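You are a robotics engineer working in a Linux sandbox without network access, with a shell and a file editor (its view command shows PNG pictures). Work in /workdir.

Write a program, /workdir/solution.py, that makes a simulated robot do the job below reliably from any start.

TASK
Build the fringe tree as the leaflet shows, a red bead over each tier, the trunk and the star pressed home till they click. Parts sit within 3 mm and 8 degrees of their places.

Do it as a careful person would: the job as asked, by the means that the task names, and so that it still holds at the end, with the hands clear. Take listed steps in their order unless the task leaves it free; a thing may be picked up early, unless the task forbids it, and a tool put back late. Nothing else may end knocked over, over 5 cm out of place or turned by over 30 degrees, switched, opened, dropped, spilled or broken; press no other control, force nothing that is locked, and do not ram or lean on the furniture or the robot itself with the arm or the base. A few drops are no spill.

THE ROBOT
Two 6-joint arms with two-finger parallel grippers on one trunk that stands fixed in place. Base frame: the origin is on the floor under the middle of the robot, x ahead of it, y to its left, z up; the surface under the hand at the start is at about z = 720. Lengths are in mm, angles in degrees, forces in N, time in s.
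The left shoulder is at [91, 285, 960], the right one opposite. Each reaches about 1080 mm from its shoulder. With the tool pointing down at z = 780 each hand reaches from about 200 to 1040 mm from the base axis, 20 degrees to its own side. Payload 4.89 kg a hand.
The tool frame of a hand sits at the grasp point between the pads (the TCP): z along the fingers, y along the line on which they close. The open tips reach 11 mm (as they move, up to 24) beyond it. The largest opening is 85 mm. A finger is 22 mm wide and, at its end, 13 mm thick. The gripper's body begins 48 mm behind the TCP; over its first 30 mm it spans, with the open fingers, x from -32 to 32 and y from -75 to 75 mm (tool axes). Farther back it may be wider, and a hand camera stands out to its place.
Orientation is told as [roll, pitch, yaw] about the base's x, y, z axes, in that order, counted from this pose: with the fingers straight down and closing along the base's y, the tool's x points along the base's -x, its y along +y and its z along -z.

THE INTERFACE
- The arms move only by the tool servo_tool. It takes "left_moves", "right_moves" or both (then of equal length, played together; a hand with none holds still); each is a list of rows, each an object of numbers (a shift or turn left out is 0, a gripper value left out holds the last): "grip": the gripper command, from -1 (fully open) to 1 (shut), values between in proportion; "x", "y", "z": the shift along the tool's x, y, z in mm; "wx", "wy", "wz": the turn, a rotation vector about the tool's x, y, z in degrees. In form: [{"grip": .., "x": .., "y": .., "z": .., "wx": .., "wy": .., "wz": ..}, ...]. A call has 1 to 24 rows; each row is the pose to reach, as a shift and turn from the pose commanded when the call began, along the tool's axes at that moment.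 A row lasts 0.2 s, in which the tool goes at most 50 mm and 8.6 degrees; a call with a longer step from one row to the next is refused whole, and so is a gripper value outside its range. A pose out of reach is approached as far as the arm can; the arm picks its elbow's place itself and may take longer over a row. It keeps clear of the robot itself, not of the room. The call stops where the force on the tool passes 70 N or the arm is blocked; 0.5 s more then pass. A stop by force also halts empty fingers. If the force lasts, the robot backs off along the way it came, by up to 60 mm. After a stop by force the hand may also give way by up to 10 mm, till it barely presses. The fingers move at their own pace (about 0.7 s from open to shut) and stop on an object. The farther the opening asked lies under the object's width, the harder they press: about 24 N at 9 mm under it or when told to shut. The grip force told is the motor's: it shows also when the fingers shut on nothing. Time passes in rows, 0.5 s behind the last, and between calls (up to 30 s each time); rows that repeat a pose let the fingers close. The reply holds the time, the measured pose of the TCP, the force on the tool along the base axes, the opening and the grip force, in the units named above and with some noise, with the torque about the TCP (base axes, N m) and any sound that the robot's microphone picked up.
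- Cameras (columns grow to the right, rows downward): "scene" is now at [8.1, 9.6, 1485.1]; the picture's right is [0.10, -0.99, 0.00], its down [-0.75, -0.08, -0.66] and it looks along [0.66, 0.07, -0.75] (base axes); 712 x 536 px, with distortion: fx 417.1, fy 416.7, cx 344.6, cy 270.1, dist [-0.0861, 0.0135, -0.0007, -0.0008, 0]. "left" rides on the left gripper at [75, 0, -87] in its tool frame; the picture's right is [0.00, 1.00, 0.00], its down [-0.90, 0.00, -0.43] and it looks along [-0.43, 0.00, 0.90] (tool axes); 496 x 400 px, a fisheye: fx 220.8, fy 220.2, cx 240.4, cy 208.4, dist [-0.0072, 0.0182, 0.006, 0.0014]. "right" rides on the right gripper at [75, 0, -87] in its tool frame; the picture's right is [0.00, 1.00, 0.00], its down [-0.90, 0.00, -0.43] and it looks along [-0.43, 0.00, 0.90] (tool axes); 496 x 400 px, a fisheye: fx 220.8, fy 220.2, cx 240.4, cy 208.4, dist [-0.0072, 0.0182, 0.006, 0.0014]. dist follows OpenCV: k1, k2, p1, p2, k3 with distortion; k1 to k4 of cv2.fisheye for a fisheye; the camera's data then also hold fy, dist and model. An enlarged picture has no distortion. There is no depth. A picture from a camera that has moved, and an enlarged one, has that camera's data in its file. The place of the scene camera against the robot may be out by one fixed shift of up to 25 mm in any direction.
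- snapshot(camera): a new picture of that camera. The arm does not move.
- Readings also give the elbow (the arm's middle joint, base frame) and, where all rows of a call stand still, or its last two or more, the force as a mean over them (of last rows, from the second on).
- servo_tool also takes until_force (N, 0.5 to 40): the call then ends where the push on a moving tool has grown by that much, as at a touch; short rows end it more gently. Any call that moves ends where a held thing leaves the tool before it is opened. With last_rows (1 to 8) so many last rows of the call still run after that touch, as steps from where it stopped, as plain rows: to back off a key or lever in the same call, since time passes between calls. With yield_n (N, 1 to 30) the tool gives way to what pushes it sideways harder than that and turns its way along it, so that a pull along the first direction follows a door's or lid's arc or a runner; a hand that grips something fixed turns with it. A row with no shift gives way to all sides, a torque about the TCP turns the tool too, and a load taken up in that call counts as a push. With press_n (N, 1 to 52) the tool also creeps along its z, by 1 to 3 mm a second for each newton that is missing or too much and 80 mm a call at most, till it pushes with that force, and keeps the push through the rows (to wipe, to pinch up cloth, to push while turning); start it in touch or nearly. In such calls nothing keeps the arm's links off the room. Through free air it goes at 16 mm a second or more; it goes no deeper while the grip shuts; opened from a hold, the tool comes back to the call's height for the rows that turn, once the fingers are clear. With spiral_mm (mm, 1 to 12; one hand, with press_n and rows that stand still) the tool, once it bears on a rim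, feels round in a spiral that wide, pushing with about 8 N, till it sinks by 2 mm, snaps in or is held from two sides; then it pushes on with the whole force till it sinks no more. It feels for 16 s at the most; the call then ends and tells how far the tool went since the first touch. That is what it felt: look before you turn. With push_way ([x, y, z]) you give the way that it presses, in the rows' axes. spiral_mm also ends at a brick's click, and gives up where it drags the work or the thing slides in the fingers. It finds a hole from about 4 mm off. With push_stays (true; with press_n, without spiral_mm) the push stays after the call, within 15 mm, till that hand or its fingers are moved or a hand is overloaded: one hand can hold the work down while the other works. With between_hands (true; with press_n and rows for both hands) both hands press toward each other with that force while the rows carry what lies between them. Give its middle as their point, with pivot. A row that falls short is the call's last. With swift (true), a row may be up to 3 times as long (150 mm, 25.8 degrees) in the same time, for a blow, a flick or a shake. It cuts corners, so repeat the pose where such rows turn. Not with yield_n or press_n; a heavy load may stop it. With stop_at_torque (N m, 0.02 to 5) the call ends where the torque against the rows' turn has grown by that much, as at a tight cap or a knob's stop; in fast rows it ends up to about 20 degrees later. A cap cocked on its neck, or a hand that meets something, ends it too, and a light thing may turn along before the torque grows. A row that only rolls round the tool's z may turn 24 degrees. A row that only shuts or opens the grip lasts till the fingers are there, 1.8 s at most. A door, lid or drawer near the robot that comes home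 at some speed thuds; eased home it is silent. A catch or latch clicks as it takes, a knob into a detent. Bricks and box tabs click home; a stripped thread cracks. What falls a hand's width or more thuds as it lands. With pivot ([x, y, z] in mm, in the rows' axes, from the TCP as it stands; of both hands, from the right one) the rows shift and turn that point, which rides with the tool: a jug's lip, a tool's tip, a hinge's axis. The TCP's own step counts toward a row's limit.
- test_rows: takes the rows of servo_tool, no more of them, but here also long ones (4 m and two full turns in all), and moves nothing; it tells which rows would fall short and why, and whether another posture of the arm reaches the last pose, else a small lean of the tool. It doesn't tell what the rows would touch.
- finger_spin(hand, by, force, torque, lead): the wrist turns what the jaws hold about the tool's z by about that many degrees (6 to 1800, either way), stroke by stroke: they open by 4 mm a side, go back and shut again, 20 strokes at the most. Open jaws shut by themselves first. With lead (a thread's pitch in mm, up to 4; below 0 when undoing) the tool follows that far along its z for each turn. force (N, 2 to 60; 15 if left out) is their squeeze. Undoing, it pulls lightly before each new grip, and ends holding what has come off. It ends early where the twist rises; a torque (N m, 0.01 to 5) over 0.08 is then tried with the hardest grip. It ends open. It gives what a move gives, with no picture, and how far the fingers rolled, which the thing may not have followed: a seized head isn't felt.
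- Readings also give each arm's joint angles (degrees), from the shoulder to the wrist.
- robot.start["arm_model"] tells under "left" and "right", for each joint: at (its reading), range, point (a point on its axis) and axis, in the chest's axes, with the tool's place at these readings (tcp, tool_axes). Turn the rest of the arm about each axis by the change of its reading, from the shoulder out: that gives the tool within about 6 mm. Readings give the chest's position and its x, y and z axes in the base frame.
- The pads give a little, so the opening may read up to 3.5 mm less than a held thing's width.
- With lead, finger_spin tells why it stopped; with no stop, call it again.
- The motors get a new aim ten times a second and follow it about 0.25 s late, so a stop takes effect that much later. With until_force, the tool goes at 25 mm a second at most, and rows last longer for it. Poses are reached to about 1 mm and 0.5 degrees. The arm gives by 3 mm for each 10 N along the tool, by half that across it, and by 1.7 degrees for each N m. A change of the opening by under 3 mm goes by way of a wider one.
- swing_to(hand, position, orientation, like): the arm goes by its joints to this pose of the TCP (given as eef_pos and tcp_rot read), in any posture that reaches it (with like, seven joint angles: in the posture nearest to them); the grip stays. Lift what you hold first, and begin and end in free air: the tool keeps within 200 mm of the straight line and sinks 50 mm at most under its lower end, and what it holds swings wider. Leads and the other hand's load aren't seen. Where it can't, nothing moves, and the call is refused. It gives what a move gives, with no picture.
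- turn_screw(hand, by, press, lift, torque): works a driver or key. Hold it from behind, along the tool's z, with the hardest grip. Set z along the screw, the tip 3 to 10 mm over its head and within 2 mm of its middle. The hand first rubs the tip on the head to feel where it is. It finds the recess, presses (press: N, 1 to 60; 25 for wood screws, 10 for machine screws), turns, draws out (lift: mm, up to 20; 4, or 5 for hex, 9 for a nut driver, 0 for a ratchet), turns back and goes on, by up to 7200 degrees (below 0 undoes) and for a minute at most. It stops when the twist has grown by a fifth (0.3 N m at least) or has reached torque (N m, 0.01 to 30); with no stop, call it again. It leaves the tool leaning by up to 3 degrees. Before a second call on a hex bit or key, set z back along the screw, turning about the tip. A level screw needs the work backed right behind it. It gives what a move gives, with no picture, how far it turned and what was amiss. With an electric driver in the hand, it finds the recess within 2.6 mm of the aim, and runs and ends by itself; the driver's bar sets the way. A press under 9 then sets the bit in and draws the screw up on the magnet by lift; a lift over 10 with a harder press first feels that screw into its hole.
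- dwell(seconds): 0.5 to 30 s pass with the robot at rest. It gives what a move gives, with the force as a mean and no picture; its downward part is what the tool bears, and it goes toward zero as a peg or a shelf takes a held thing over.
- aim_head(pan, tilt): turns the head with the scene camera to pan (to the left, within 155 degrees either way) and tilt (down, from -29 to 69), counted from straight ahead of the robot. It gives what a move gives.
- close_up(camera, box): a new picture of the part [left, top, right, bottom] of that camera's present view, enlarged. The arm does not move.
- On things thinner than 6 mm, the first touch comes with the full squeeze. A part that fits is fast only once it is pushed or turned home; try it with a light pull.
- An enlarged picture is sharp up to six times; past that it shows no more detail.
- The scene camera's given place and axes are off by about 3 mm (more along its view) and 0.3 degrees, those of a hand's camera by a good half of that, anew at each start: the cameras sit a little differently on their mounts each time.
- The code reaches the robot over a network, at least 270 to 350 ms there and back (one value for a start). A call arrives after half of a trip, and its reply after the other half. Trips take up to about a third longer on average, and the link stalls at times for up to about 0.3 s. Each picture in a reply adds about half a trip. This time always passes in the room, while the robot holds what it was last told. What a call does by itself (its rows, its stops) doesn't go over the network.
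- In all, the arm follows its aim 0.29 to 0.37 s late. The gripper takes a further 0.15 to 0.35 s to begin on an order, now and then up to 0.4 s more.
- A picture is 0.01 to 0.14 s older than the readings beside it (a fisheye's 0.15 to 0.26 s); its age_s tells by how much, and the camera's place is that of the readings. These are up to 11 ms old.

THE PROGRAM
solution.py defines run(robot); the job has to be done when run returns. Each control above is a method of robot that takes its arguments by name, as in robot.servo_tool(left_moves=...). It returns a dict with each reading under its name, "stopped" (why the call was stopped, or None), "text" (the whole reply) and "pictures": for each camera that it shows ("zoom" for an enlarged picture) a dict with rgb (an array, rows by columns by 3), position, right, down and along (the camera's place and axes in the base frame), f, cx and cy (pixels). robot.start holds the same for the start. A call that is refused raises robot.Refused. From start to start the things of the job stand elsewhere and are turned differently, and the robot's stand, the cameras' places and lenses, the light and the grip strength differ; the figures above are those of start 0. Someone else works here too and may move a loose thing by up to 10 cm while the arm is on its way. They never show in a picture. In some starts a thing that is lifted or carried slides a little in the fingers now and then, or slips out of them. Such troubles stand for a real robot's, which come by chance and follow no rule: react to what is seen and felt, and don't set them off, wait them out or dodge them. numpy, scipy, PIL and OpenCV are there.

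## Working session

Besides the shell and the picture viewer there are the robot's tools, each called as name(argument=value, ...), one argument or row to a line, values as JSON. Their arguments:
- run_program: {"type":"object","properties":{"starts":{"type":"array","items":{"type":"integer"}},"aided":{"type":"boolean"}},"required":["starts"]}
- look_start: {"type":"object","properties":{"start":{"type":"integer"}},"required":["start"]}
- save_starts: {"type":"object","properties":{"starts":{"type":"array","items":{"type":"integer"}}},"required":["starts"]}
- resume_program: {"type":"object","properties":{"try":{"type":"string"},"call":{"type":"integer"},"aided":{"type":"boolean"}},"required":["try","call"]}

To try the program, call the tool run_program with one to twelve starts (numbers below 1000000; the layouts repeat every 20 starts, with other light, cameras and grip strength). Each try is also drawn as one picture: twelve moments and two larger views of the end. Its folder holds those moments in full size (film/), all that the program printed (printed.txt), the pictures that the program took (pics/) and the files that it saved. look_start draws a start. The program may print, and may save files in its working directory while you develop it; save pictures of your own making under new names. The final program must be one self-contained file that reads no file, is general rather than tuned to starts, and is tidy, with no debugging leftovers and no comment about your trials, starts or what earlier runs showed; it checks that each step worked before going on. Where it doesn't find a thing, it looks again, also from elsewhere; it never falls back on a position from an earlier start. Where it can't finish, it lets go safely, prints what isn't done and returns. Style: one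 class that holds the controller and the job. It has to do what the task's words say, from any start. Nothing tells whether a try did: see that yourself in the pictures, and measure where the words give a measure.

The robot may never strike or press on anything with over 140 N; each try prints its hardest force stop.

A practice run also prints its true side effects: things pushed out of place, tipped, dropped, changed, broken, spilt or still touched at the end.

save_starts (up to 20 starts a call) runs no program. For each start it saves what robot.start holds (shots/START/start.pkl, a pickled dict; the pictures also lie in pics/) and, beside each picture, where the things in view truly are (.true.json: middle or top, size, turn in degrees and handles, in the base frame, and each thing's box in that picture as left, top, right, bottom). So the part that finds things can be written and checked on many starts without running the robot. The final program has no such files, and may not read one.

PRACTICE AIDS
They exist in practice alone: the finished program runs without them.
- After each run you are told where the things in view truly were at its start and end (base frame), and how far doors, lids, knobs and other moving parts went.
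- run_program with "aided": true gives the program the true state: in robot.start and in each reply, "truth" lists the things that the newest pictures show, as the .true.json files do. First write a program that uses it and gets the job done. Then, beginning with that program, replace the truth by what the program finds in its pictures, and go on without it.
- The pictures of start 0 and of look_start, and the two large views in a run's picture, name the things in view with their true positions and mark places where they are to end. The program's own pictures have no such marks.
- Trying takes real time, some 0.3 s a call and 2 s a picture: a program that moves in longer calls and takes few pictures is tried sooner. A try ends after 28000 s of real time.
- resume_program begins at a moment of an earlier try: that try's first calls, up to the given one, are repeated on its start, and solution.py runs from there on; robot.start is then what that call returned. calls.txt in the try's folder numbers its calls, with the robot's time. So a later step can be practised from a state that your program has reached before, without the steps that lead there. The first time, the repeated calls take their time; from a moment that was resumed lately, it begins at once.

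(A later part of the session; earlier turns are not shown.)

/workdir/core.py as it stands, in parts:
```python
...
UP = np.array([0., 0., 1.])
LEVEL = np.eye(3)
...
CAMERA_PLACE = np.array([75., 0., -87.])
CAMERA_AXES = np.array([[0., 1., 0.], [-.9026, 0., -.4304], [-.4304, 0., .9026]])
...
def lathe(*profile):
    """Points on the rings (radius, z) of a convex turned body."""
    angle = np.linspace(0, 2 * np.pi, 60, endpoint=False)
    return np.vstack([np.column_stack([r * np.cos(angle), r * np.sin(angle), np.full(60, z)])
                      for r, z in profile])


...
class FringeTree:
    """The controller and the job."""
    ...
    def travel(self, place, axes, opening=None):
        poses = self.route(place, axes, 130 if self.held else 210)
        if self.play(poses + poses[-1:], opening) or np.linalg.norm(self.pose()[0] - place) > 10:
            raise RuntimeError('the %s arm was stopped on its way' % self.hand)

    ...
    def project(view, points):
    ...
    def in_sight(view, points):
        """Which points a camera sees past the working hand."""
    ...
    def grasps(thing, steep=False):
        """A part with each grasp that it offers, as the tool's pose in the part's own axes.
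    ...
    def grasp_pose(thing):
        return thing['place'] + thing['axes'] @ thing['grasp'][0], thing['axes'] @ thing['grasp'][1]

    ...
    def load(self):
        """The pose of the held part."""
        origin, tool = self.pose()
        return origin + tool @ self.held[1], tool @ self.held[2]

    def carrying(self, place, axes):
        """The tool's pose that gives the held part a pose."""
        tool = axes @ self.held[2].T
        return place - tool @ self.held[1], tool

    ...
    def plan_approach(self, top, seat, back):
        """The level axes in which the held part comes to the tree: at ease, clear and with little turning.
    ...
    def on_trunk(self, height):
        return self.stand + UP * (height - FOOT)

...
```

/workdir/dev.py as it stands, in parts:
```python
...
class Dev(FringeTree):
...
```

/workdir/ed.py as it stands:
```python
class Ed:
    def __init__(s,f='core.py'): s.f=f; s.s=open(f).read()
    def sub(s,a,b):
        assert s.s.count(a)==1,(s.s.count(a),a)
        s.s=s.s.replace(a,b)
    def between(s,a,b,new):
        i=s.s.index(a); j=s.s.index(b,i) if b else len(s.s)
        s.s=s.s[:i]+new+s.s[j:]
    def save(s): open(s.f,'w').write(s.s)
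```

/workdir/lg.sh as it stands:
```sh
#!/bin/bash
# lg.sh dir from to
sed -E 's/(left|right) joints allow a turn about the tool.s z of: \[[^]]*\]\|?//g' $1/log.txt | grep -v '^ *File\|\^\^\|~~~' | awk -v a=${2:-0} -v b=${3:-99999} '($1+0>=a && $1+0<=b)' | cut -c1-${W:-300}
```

run_program(
  starts=[65,66,67,68,69,70,71,72,74,79],
  aided=true,
)

```text
start 65: the program ran to its end; ended at 327 s after 137 calls; force stops 0; side effects: none; picture: runs/022_start65/film.png
truly, at the start (base frame, mm): tree stand middle [563.0, -60.0, 743.0], turned -175.0 degrees; largest fringe tier middle [753.0, -126.0, 744.0], turned 133.0 degrees; spacer bead middle [511.0, 407.0, 727.0], turned 156.0 degrees; large fringe tier middle [690.0, 165.0, 742.0], turned 113.0 degrees; spacer bead middle [582.0, 218.0, 727.0], turned -93.0 degrees; medium fringe tier middle [498.0, -342.0, 740.0], turned 92.0 degrees; spacer bead middle [585.0, 72.0, 727.0], turned -108.0 degrees; small fringe tier middle [743.0, 335.0, 738.0], turned -108.0 degrees; spacer bead middle [671.0, 35.0, 727.0], turned -34.0 degrees; smallest fringe tier middle [626.0, -427.0, 736.0], turned -125.0 degrees; spacer bead middle [593.0, 370.0, 727.0], turned 93.0 degrees; tree trunk middle [709.0, -276.0, 832.0], turned -64.0 degrees; wooden star middle [637.0, -311.0, 779.0], turned -64.0 degrees; trunk holder middle [673.0, -294.0, 740.0], turned -64.0 degrees
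truly, at the end (base frame, mm): tree stand middle [563.0, -60.0, 743.0], turned -175.0 degrees; largest fringe tier middle [753.0, -126.0, 744.0], turned 133.0 degrees; spacer bead middle [511.0, 407.0, 727.0], turned 156.0 degrees; large fringe tier middle [690.0, 165.0, 742.0], turned 113.0 degrees; spacer bead middle [582.0, 218.0, 727.0], turned -93.0 degrees; medium fringe tier middle [498.0, -342.0, 740.0], turned 92.0 degrees; spacer bead middle [585.0, 72.0, 727.0], turned -108.0 degrees; small fringe tier middle [743.0, 335.0, 738.0], turned -108.0 degrees; spacer bead middle [671.0, 35.0, 727.0], turned -34.0 degrees; smallest fringe tier middle [626.0, -427.0, 736.0], turned -125.0 degrees; spacer bead middle [593.0, 370.0, 727.0], turned 93.0 degrees; tree trunk middle [563.0, -60.0, 848.0], turned 65.0 degrees; wooden star middle [563.0, -60.0, 973.0], turned -90.0 degrees; orange cord arch middle [665.0, 609.0, 798.0], turned 0.0 degrees; green cord arch middle [665.0, 565.0, 784.0], turned 0.0 degrees; blue cord arch middle [665.0, 521.0, 770.0], turned 0.0 degrees
DROP
the fingers met something on their way to the fallen trunk
the fingers met something on their way to the fallen trunk
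the stand is not where it was
DROP
not mounted: largest tier, bead, large tier, bead, medium tier, bead, small tier, bead, smallest tier, bead

start 66: the program ran to its end; ended at 300 s after 135 calls; force stops 0; side effects: none; picture: runs/022_start66/film.png
truly, at the start (base frame, mm): tree stand middle [528.0, 10.0, 743.0], turned -81.0 degrees; largest fringe tier middle [721.0, -14.0, 744.0], turned 95.0 degrees; spacer bead middle [487.0, 277.0, 727.0], turned -89.0 degrees; large fringe tier middle [626.0, 214.0, 742.0], turned 137.0 degrees; spacer bead middle [437.0, 292.0, 727.0], turned -179.0 degrees; medium fringe tier middle [480.0, -153.0, 740.0], turned 70.0 degrees; spacer bead middle [464.0, 127.0, 727.0], turned -120.0 degrees; small fringe tier middle [547.0, 397.0, 738.0], turned -134.0 degrees; spacer bead middle [420.0, 413.0, 727.0], turned -72.0 degrees; smallest fringe tier middle [674.0, -138.0, 736.0], turned 90.0 degrees; spacer bead middle [344.0, 62.0, 727.0], turned -53.0 degrees; tree trunk middle [718.0, -288.0, 832.0], turned -124.0 degrees; wooden star middle [652.0, -243.0, 779.0], turned -124.0 degrees; tree leaflet middle [829.0, 310.0, 853.0], turned -90.0 degrees; trunk holder middle [685.0, -266.0, 740.0], turned -124.0 degrees; blue cord arch middle [565.0, 571.0, 770.0], turned 0.0 degrees
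truly, at the end (base frame, mm): tree stand middle [527.0, 10.0, 743.0], turned -81.0 degrees; largest fringe tier middle [721.0, -14.0, 744.0], turned 95.0 degrees; spacer bead middle [487.0, 277.0, 727.0], turned -89.0 degrees; large fringe tier middle [626.0, 214.0, 742.0], turned 137.0 degrees; spacer bead middle [437.0, 292.0, 727.0], turned -179.0 degrees; medium fringe tier middle [478.0, -152.0, 740.0], turned 70.0 degrees; spacer bead middle [464.0, 127.0, 727.0], turned -120.0 degrees; small fringe tier middle [547.0, 397.0, 738.0], turned -134.0 degrees; spacer bead middle [420.0, 413.0, 727.0], turned -72.0 degrees; smallest fringe tier middle [674.0, -138.0, 736.0], turned 90.0 degrees; spacer bead middle [344.0, 62.0, 727.0], turned -53.0 degrees; tree trunk middle [527.0, 10.0, 848.0], turned -112.0 degrees; wooden star middle [553.0, -170.0, 727.0], turned -1.0 degrees; orange cord arch middle [565.0, 659.0, 798.0], turned 0.0 degrees; green cord arch middle [565.0, 615.0, 784.0], turned 0.0 degrees; blue cord arch middle [565.0, 571.0, 770.0], turned 0.0 degrees
DROP
the fingers met something on their way to the fallen star
the fingers met something on their way to the fallen star
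the fingers met something on their way to the fallen star
the fingers met something on their way to the fallen star
the fingers met something on their way to the fallen star
the fingers met something on their way to the fallen star
not mounted: star, largest tier, bead, large tier, bead, medium tier, bead, small tier, bead, smallest tier, bead

start 67: the program ran to its end; ended at 307 s after 133 calls; force stops 0; side effects: none; picture: runs/022_start67/film.png
truly, at the start (base frame, mm): tree stand middle [604.0, -30.0, 743.0], turned 173.0 degrees; largest fringe tier middle [850.0, -139.0, 744.0], turned 100.0 degrees; spacer bead middle [702.0, 313.0, 727.0], turned 93.0 degrees; large fringe tier middle [643.0, 185.0, 742.0], turned 160.0 degrees; spacer bead middle [753.0, 271.0, 727.0], turned 4.0 degrees; medium fringe tier middle [570.0, -190.0, 740.0], turned -31.0 degrees; spacer bead middle [465.0, -10.0, 727.0], turned 138.0 degrees; small fringe tier middle [698.0, 402.0, 738.0], turned 107.0 degrees; spacer bead middle [481.0, 114.0, 727.0], turned 10.0 degrees; smallest fringe tier middle [505.0, -323.0, 736.0], turned 32.0 degrees; spacer bead middle [522.0, 163.0, 727.0], turned 146.0 degrees; tree trunk middle [763.0, -342.0, 832.0], turned -102.0 degrees; wooden star middle [685.0, -325.0, 779.0], turned -102.0 degrees; trunk holder middle [724.0, -334.0, 740.0], turned -102.0 degrees
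truly, at the end (base frame, mm): tree stand middle [604.0, -30.0, 743.0], turned 173.0 degrees; largest fringe tier middle [850.0, -139.0, 744.0], turned 100.0 degrees; spacer bead middle [702.0, 313.0, 727.0], turned 93.0 degrees; large fringe tier middle [643.0, 185.0, 742.0], turned 160.0 degrees; spacer bead middle [753.0, 271.0, 727.0], turned 4.0 degrees; medium fringe tier middle [569.0, -190.0, 740.0], turned -31.0 degrees; spacer bead middle [465.0, -10.0, 727.0], turned 138.0 degrees; small fringe tier middle [698.0, 402.0, 738.0], turned 107.0 degrees; spacer bead middle [481.0, 114.0, 727.0], turned 10.0 degrees; smallest fringe tier middle [505.0, -323.0, 736.0], turned 32.0 degrees; spacer bead middle [522.0, 163.0, 727.0], turned 146.0 degrees; tree trunk middle [604.0, -30.0, 848.0], turned -96.0 degrees; wooden star middle [604.0, -30.0, 973.0], turned -90.0 degrees; orange cord arch middle [665.0, 609.0, 798.0], turned 0.0 degrees; green cord arch middle [665.0, 565.0, 784.0], turned 0.0 degrees; blue cord arch middle [665.0, 521.0, 770.0], turned 0.0 degrees
DROP
the fallen star slipped out of the fingers
not mounted: largest tier, bead, large tier, bead, medium tier, bead, small tier, bead, smallest tier, bead

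start 68: the program ran to its end; ended at 262 s after 120 calls; force stops 0; side effects: none; picture: runs/022_start68/film.png
truly, at the start (base frame, mm): tree stand middle [597.0, 73.0, 743.0], turned -83.0 degrees; largest fringe tier middle [863.0, -69.0, 744.0], turned -99.0 degrees; spacer bead middle [596.0, -169.0, 727.0], turned 12.0 degrees; large fringe tier middle [610.0, 234.0, 742.0], turned -12.0 degrees; spacer bead middle [709.0, 199.0, 727.0], turned 17.0 degrees; medium fringe tier middle [583.0, -84.0, 740.0], turned 2.0 degrees; spacer bead middle [476.0, 71.0, 727.0], turned -129.0 degrees; small fringe tier middle [712.0, 398.0, 738.0], turned -71.0 degrees; spacer bead middle [495.0, 19.0, 727.0], turned 133.0 degrees; smallest fringe tier middle [800.0, -372.0, 736.0], turned 33.0 degrees; spacer bead middle [444.0, 254.0, 727.0], turned 90.0 degrees; tree trunk middle [680.0, -262.0, 832.0], turned -108.0 degrees; wooden star middle [604.0, -238.0, 779.0], turned -108.0 degrees; trunk holder middle [642.0, -250.0, 740.0], turned -108.0 degrees; tree leaflet middle [916.0, 257.0, 853.0], turned -86.0 degrees; blue cord arch middle [665.0, 571.0, 770.0], turned 0.0 degrees
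truly, at the end (base frame, mm): tree stand middle [597.0, 73.0, 743.0], turned -83.0 degrees; largest fringe tier middle [863.0, -69.0, 744.0], turned -99.0 degrees; spacer bead middle [596.0, -169.0, 727.0], turned 12.0 degrees; large fringe tier middle [610.0, 234.0, 742.0], turned -12.0 degrees; spacer bead middle [709.0, 199.0, 727.0], turned 17.0 degrees; medium fringe tier middle [583.0, -84.0, 740.0], turned 2.0 degrees; spacer bead middle [476.0, 71.0, 727.0], turned -129.0 degrees; small fringe tier middle [712.0, 398.0, 738.0], turned -71.0 degrees; spacer bead middle [495.0, 19.0, 727.0], turned 133.0 degrees; smallest fringe tier middle [800.0, -372.0, 736.0], turned 33.0 degrees; spacer bead middle [444.0, 254.0, 727.0], turned 90.0 degrees; tree trunk middle [597.0, 73.0, 848.0], turned -110.0 degrees; wooden star middle [597.0, 73.0, 973.0], turned -90.0 degrees; orange cord arch middle [665.0, 659.0, 798.0], turned 0.0 degrees; green cord arch middle [665.0, 615.0, 784.0], turned 0.0 degrees; blue cord arch middle [665.0, 571.0, 770.0], turned 0.0 degrees
DROP
the stand is not where it was
DROP
not mounted: largest tier, bead, large tier, bead, medium tier, bead, small tier, bead, smallest tier, bead

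start 69: the program ran to its end; ended at 292 s after 120 calls; force stops 0; side effects: none; picture: runs/022_start69/film.png
truly, at the start (base frame, mm): tree stand middle [525.0, 100.0, 743.0], turned -90.0 degrees; largest fringe tier middle [713.0, 13.0, 744.0], turned -81.0 degrees; spacer bead middle [339.0, 302.0, 727.0], turned -52.0 degrees; large fringe tier middle [621.0, 256.0, 742.0], turned 111.0 degrees; spacer bead middle [306.0, 201.0, 727.0], turned -38.0 degrees; medium fringe tier middle [454.0, -51.0, 740.0], turned 146.0 degrees; spacer bead middle [370.0, 106.0, 727.0], turned -124.0 degrees; small fringe tier middle [380.0, 437.0, 738.0], turned -140.0 degrees; spacer bead middle [434.0, 302.0, 727.0], turned -165.0 degrees; smallest fringe tier middle [283.0, -131.0, 736.0], turned 123.0 degrees; spacer bead middle [467.0, 216.0, 727.0], turned -163.0 degrees; tree trunk middle [589.0, -222.0, 832.0], turned -116.0 degrees; wooden star middle [517.0, -187.0, 779.0], turned -116.0 degrees; tree leaflet middle [829.0, 360.0, 853.0], turned -90.0 degrees; trunk holder middle [553.0, -205.0, 740.0], turned -116.0 degrees; blue cord arch middle [565.0, 621.0, 770.0], turned 0.0 degrees
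truly, at the end (base frame, mm): tree stand middle [525.0, 100.0, 743.0], turned -90.0 degrees; largest fringe tier middle [713.0, 13.0, 744.0], turned -81.0 degrees; spacer bead middle [339.0, 302.0, 727.0], turned -52.0 degrees; large fringe tier middle [621.0, 256.0, 742.0], turned 111.0 degrees; spacer bead middle [306.0, 201.0, 727.0], turned -38.0 degrees; medium fringe tier middle [454.0, -51.0, 740.0], turned 146.0 degrees; spacer bead middle [370.0, 106.0, 727.0], turned -124.0 degrees; small fringe tier middle [380.0, 437.0, 738.0], turned -140.0 degrees; spacer bead middle [434.0, 302.0, 727.0], turned -165.0 degrees; smallest fringe tier middle [283.0, -131.0, 736.0], turned 123.0 degrees; spacer bead middle [467.0, 216.0, 727.0], turned -163.0 degrees; tree trunk middle [533.0, 45.0, 773.0], turned -138.0 degrees; wooden star middle [517.0, -187.0, 779.0], turned -116.0 degrees; orange cord arch middle [565.0, 709.0, 798.0], turned 0.0 degrees; green cord arch middle [565.0, 665.0, 784.0], turned 0.0 degrees; blue cord arch middle [565.0, 621.0, 770.0], turned 0.0 degrees
DROP
the trunk rests otherwise than it seemed to
the stand is not where it was
the stand is not where it was
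the stand is not where it was
the stand is not where it was
the stand is not where it was
not mounted: trunk, star, largest tier, bead, large tier, bead, medium tier, bead, small tier, bead, smallest tier, bead

start 70: the program ran to its end; ended at 279 s after 125 calls; force stops 0; side effects: none; picture: runs/022_start70/film.png
truly, at the start (base frame, mm): tree stand middle [356.0, 246.0, 743.0], turned -108.0 degrees; largest fringe tier middle [791.0, -4.0, 744.0], turned 155.0 degrees; spacer bead middle [505.0, 91.0, 727.0], turned -90.0 degrees; large fringe tier middle [679.0, 172.0, 742.0], turned 8.0 degrees; spacer bead middle [547.0, 117.0, 727.0], turned 10.0 degrees; medium fringe tier middle [509.0, -53.0, 740.0], turned 47.0 degrees; spacer bead middle [637.0, -8.0, 727.0], turned -165.0 degrees; small fringe tier middle [580.0, 446.0, 738.0], turned 78.0 degrees; spacer bead middle [555.0, 296.0, 727.0], turned 46.0 degrees; smallest fringe tier middle [697.0, -148.0, 736.0], turned 180.0 degrees; spacer bead middle [528.0, 249.0, 727.0], turned 92.0 degrees; tree trunk middle [615.0, -295.0, 832.0], turned -121.0 degrees; wooden star middle [546.0, -253.0, 779.0], turned -121.0 degrees; trunk holder middle [581.0, -274.0, 740.0], turned -121.0 degrees; tree leaflet middle [865.0, 324.0, 853.0], turned -89.0 degrees; blue cord arch middle [615.0, 571.0, 770.0], turned 0.0 degrees
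truly, at the end (base frame, mm): tree stand middle [356.0, 246.0, 743.0], turned -108.0 degrees; largest fringe tier middle [791.0, -4.0, 744.0], turned 155.0 degrees; spacer bead middle [505.0, 91.0, 727.0], turned -90.0 degrees; large fringe tier middle [679.0, 172.0, 742.0], turned 8.0 degrees; spacer bead middle [547.0, 117.0, 727.0], turned 10.0 degrees; medium fringe tier middle [509.0, -53.0, 740.0], turned 47.0 degrees; spacer bead middle [637.0, -8.0, 727.0], turned -165.0 degrees; small fringe tier middle [580.0, 446.0, 738.0], turned 78.0 degrees; spacer bead middle [555.0, 296.0, 727.0], turned 46.0 degrees; smallest fringe tier middle [697.0, -148.0, 736.0], turned 180.0 degrees; spacer bead middle [528.0, 249.0, 727.0], turned 92.0 degrees; tree trunk middle [356.0, 246.0, 848.0], turned -71.0 degrees; wooden star middle [356.0, 246.0, 973.0], turned 90.0 degrees; orange cord arch middle [615.0, 659.0, 798.0], turned 0.0 degrees; green cord arch middle [615.0, 615.0, 784.0], turned 0.0 degrees; blue cord arch middle [615.0, 571.0, 770.0], turned 0.0 degrees
DROP
not mounted: largest tier, bead, large tier, bead, medium tier, bead, small tier, bead, smallest tier, bead

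start 71: the program ran to its end; ended at 289 s after 133 calls; force stops 0; side effects: none; picture: runs/022_start71/film.png
truly, at the start (base frame, mm): tree stand middle [564.0, 130.0, 743.0], turned 176.0 degrees; largest fringe tier middle [808.0, -100.0, 744.0], turned -56.0 degrees; spacer bead middle [748.0, 55.0, 727.0], turned 148.0 degrees; large fringe tier middle [735.0, 218.0, 742.0], turned 117.0 degrees; spacer bead middle [770.0, 375.0, 727.0], turned -106.0 degrees; medium fringe tier middle [509.0, -162.0, 740.0], turned -146.0 degrees; spacer bead middle [553.0, 273.0, 727.0], turned 170.0 degrees; small fringe tier middle [645.0, 388.0, 738.0], turned -9.0 degrees; spacer bead middle [370.0, 210.0, 727.0], turned -19.0 degrees; smallest fringe tier middle [582.0, -316.0, 736.0], turned -66.0 degrees; spacer bead middle [631.0, 3.0, 727.0], turned 22.0 degrees; tree trunk middle [810.0, -265.0, 832.0], turned -66.0 degrees; wooden star middle [737.0, -298.0, 779.0], turned -66.0 degrees; trunk holder middle [773.0, -281.0, 740.0], turned -66.0 degrees; tree leaflet middle [929.0, 310.0, 853.0], turned -90.0 degrees; blue cord arch middle [665.0, 571.0, 770.0], turned 0.0 degrees
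truly, at the end (base frame, mm): tree stand middle [564.0, 130.0, 743.0], turned 176.0 degrees; largest fringe tier middle [808.0, -100.0, 744.0], turned -56.0 degrees; spacer bead middle [748.0, 55.0, 727.0], turned 148.0 degrees; large fringe tier middle [735.0, 218.0, 742.0], turned 117.0 degrees; spacer bead middle [770.0, 375.0, 727.0], turned -106.0 degrees; medium fringe tier middle [509.0, -162.0, 740.0], turned -146.0 degrees; spacer bead middle [553.0, 273.0, 727.0], turned 170.0 degrees; small fringe tier middle [645.0, 388.0, 738.0], turned -9.0 degrees; spacer bead middle [370.0, 210.0, 727.0], turned -19.0 degrees; smallest fringe tier middle [582.0, -316.0, 736.0], turned -66.0 degrees; spacer bead middle [631.0, 3.0, 727.0], turned 22.0 degrees; tree trunk middle [564.0, 130.0, 848.0], turned 3.0 degrees; wooden star middle [765.0, -217.0, 727.0], turned -32.0 degrees; orange cord arch middle [665.0, 659.0, 798.0], turned 0.0 degrees; green cord arch middle [665.0, 615.0, 784.0], turned 0.0 degrees; blue cord arch middle [665.0, 571.0, 770.0], turned 0.0 degrees
DROP
the fingers met something on their way to the fallen star
the fingers met something on their way to the fallen star
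the fingers met something on their way to the fallen star
the fingers met something on their way to the fallen star
the fingers met something on their way to the fallen star
the fingers met something on their way to the fallen star
not mounted: star, largest tier, bead, large tier, bead, medium tier, bead, small tier, bead, smallest tier, bead

start 72: the program ran to its end; ended at 352 s after 146 calls; force stops 0; side effects: none; picture: runs/022_start72/film.png
truly, at the start (base frame, mm): tree stand middle [598.0, 110.0, 743.0], turned 6.0 degrees; largest fringe tier middle [581.0, -105.0, 744.0], turned -90.0 degrees; spacer bead middle [733.0, 150.0, 727.0], turned -40.0 degrees; large fringe tier middle [376.0, 375.0, 742.0], turned -33.0 degrees; spacer bead middle [457.0, 129.0, 727.0], turned -43.0 degrees; medium fringe tier middle [303.0, -125.0, 740.0], turned -116.0 degrees; spacer bead middle [449.0, -56.0, 727.0], turned -98.0 degrees; small fringe tier middle [631.0, 353.0, 738.0], turned -118.0 degrees; spacer bead middle [521.0, 336.0, 727.0], turned 67.0 degrees; smallest fringe tier middle [891.0, -134.0, 736.0], turned -45.0 degrees; spacer bead middle [478.0, 180.0, 727.0], turned -99.0 degrees; tree trunk middle [631.0, -243.0, 832.0], turned -81.0 degrees; wooden star middle [552.0, -255.0, 779.0], turned -81.0 degrees; tree leaflet middle [867.0, 348.0, 853.0], turned -89.0 degrees; trunk holder middle [591.0, -249.0, 740.0], turned -81.0 degrees; blue cord arch middle [615.0, 621.0, 770.0], turned 0.0 degrees
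truly, at the end (base frame, mm): tree stand middle [598.0, 110.0, 743.0], turned 6.0 degrees; largest fringe tier middle [581.0, -106.0, 744.0], turned -90.0 degrees; spacer bead middle [733.0, 150.0, 727.0], turned -40.0 degrees; large fringe tier middle [376.0, 375.0, 742.0], turned -33.0 degrees; spacer bead middle [457.0, 129.0, 727.0], turned -43.0 degrees; medium fringe tier middle [303.0, -125.0, 740.0], turned -116.0 degrees; spacer bead middle [449.0, -56.0, 727.0], turned -98.0 degrees; small fringe tier middle [631.0, 353.0, 738.0], turned -118.0 degrees; spacer bead middle [521.0, 336.0, 727.0], turned 67.0 degrees; smallest fringe tier middle [891.0, -134.0, 736.0], turned -45.0 degrees; spacer bead middle [478.0, 180.0, 727.0], turned -99.0 degrees; tree trunk middle [598.0, 110.0, 848.0], turned -81.0 degrees; wooden star middle [598.0, 110.0, 973.0], turned -90.0 degrees; orange cord arch middle [615.0, 709.0, 798.0], turned 0.0 degrees; green cord arch middle [615.0, 665.0, 784.0], turned 0.0 degrees; blue cord arch middle [615.0, 621.0, 770.0], turned 0.0 degrees
DROP
not mounted: largest tier, bead, large tier, bead, medium tier, bead, small tier, bead, smallest tier, bead

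start 74: the program ran to its end; ended at 274 s after 124 calls; force stops 0; side effects: none; picture: runs/022_start74/film.png
truly, at the start (base frame, mm): tree stand middle [458.0, 91.0, 743.0], turned 126.0 degrees; largest fringe tier middle [676.0, -177.0, 744.0], turned 124.0 degrees; spacer bead middle [410.0, -127.0, 727.0], turned 158.0 degrees; large fringe tier middle [690.0, 170.0, 742.0], turned 127.0 degrees; spacer bead middle [509.0, -34.0, 727.0], turned 169.0 degrees; medium fringe tier middle [628.0, 6.0, 740.0], turned 152.0 degrees; spacer bead middle [527.0, 312.0, 727.0], turned 107.0 degrees; small fringe tier middle [609.0, 343.0, 738.0], turned -169.0 degrees; spacer bead middle [457.0, 239.0, 727.0], turned -160.0 degrees; smallest fringe tier middle [447.0, -388.0, 736.0], turned 165.0 degrees; spacer bead middle [458.0, 310.0, 727.0], turned -7.0 degrees; tree trunk middle [739.0, -356.0, 832.0], turned -104.0 degrees; wooden star middle [661.0, -337.0, 779.0], turned -104.0 degrees; trunk holder middle [700.0, -347.0, 740.0], turned -104.0 degrees; tree leaflet middle [881.0, 263.0, 853.0], turned -91.0 degrees; blue cord arch middle [615.0, 521.0, 770.0], turned 0.0 degrees
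truly, at the end (base frame, mm): tree stand middle [457.0, 91.0, 743.0], turned 126.0 degrees; largest fringe tier middle [726.0, -212.0, 744.0], turned 127.0 degrees; spacer bead middle [410.0, -127.0, 727.0], turned 158.0 degrees; large fringe tier middle [690.0, 170.0, 742.0], turned 127.0 degrees; spacer bead middle [509.0, -34.0, 727.0], turned 169.0 degrees; medium fringe tier middle [628.0, 6.0, 740.0], turned 152.0 degrees; spacer bead middle [527.0, 312.0, 727.0], turned 107.0 degrees; small fringe tier middle [609.0, 343.0, 738.0], turned -169.0 degrees; spacer bead middle [457.0, 239.0, 727.0], turned -160.0 degrees; smallest fringe tier middle [447.0, -388.0, 736.0], turned 165.0 degrees; spacer bead middle [458.0, 310.0, 727.0], turned -7.0 degrees; tree trunk middle [457.0, 91.0, 848.0], turned -84.0 degrees; wooden star middle [457.0, 91.0, 973.0], turned 90.0 degrees; orange cord arch middle [615.0, 609.0, 798.0], turned 0.0 degrees; green cord arch middle [615.0, 565.0, 784.0], turned 0.0 degrees; blue cord arch middle [615.0, 521.0, 770.0], turned 0.0 degrees
DROP
not mounted: largest tier, bead, large tier, bead, medium tier, bead, small tier, bead, smallest tier, bead

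start 79: the program ran to its end; ended at 246 s after 115 calls; force stops 0; side effects: none; picture: runs/022_start79/film.png
truly, at the start (base frame, mm): tree stand middle [381.0, 103.0, 743.0], turned -110.0 degrees; largest fringe tier middle [723.0, -108.0, 744.0], turned -142.0 degrees; spacer bead middle [491.0, 10.0, 727.0], turned 88.0 degrees; large fringe tier middle [597.0, 170.0, 742.0], turned 135.0 degrees; spacer bead middle [390.0, 267.0, 727.0], turned -54.0 degrees; medium fringe tier middle [458.0, -107.0, 740.0], turned 125.0 degrees; spacer bead middle [655.0, 352.0, 727.0], turned -68.0 degrees; small fringe tier middle [302.0, 307.0, 738.0], turned -45.0 degrees; spacer bead middle [482.0, 219.0, 727.0], turned 176.0 degrees; smallest fringe tier middle [438.0, -333.0, 736.0], turned 171.0 degrees; spacer bead middle [477.0, 380.0, 727.0], turned -99.0 degrees; tree trunk middle [615.0, -276.0, 832.0], turned -59.0 degrees; wooden star middle [546.0, -317.0, 779.0], turned -59.0 degrees; blue cord arch middle [565.0, 521.0, 770.0], turned 0.0 degrees; tree leaflet middle [829.0, 260.0, 853.0], turned -90.0 degrees; green cord arch middle [565.0, 565.0, 784.0], turned 0.0 degrees
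truly, at the end (base frame, mm): tree stand middle [381.0, 103.0, 743.0], turned -110.0 degrees; largest fringe tier middle [723.0, -108.0, 744.0], turned -142.0 degrees; spacer bead middle [491.0, 10.0, 727.0], turned 88.0 degrees; large fringe tier middle [597.0, 170.0, 742.0], turned 135.0 degrees; spacer bead middle [390.0, 267.0, 727.0], turned -54.0 degrees; medium fringe tier middle [458.0, -107.0, 740.0], turned 125.0 degrees; spacer bead middle [655.0, 352.0, 727.0], turned -68.0 degrees; small fringe tier middle [302.0, 307.0, 738.0], turned -45.0 degrees; spacer bead middle [482.0, 219.0, 727.0], turned 176.0 degrees; smallest fringe tier middle [438.0, -333.0, 736.0], turned 171.0 degrees; spacer bead middle [477.0, 380.0, 727.0], turned -99.0 degrees; tree trunk middle [381.0, 103.0, 848.0], turned -18.0 degrees; wooden star middle [381.0, 103.0, 973.0], turned -90.0 degrees; orange cord arch middle [565.0, 609.0, 798.0], turned 0.0 degrees; green cord arch middle [565.0, 565.0, 784.0], turned 0.0 degrees; blue cord arch middle [565.0, 521.0, 770.0], turned 0.0 degrees
DROP
DROP
not mounted: largest tier, bead, large tier, bead, medium tier, bead, small tier, bead, smallest tier, bead
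```

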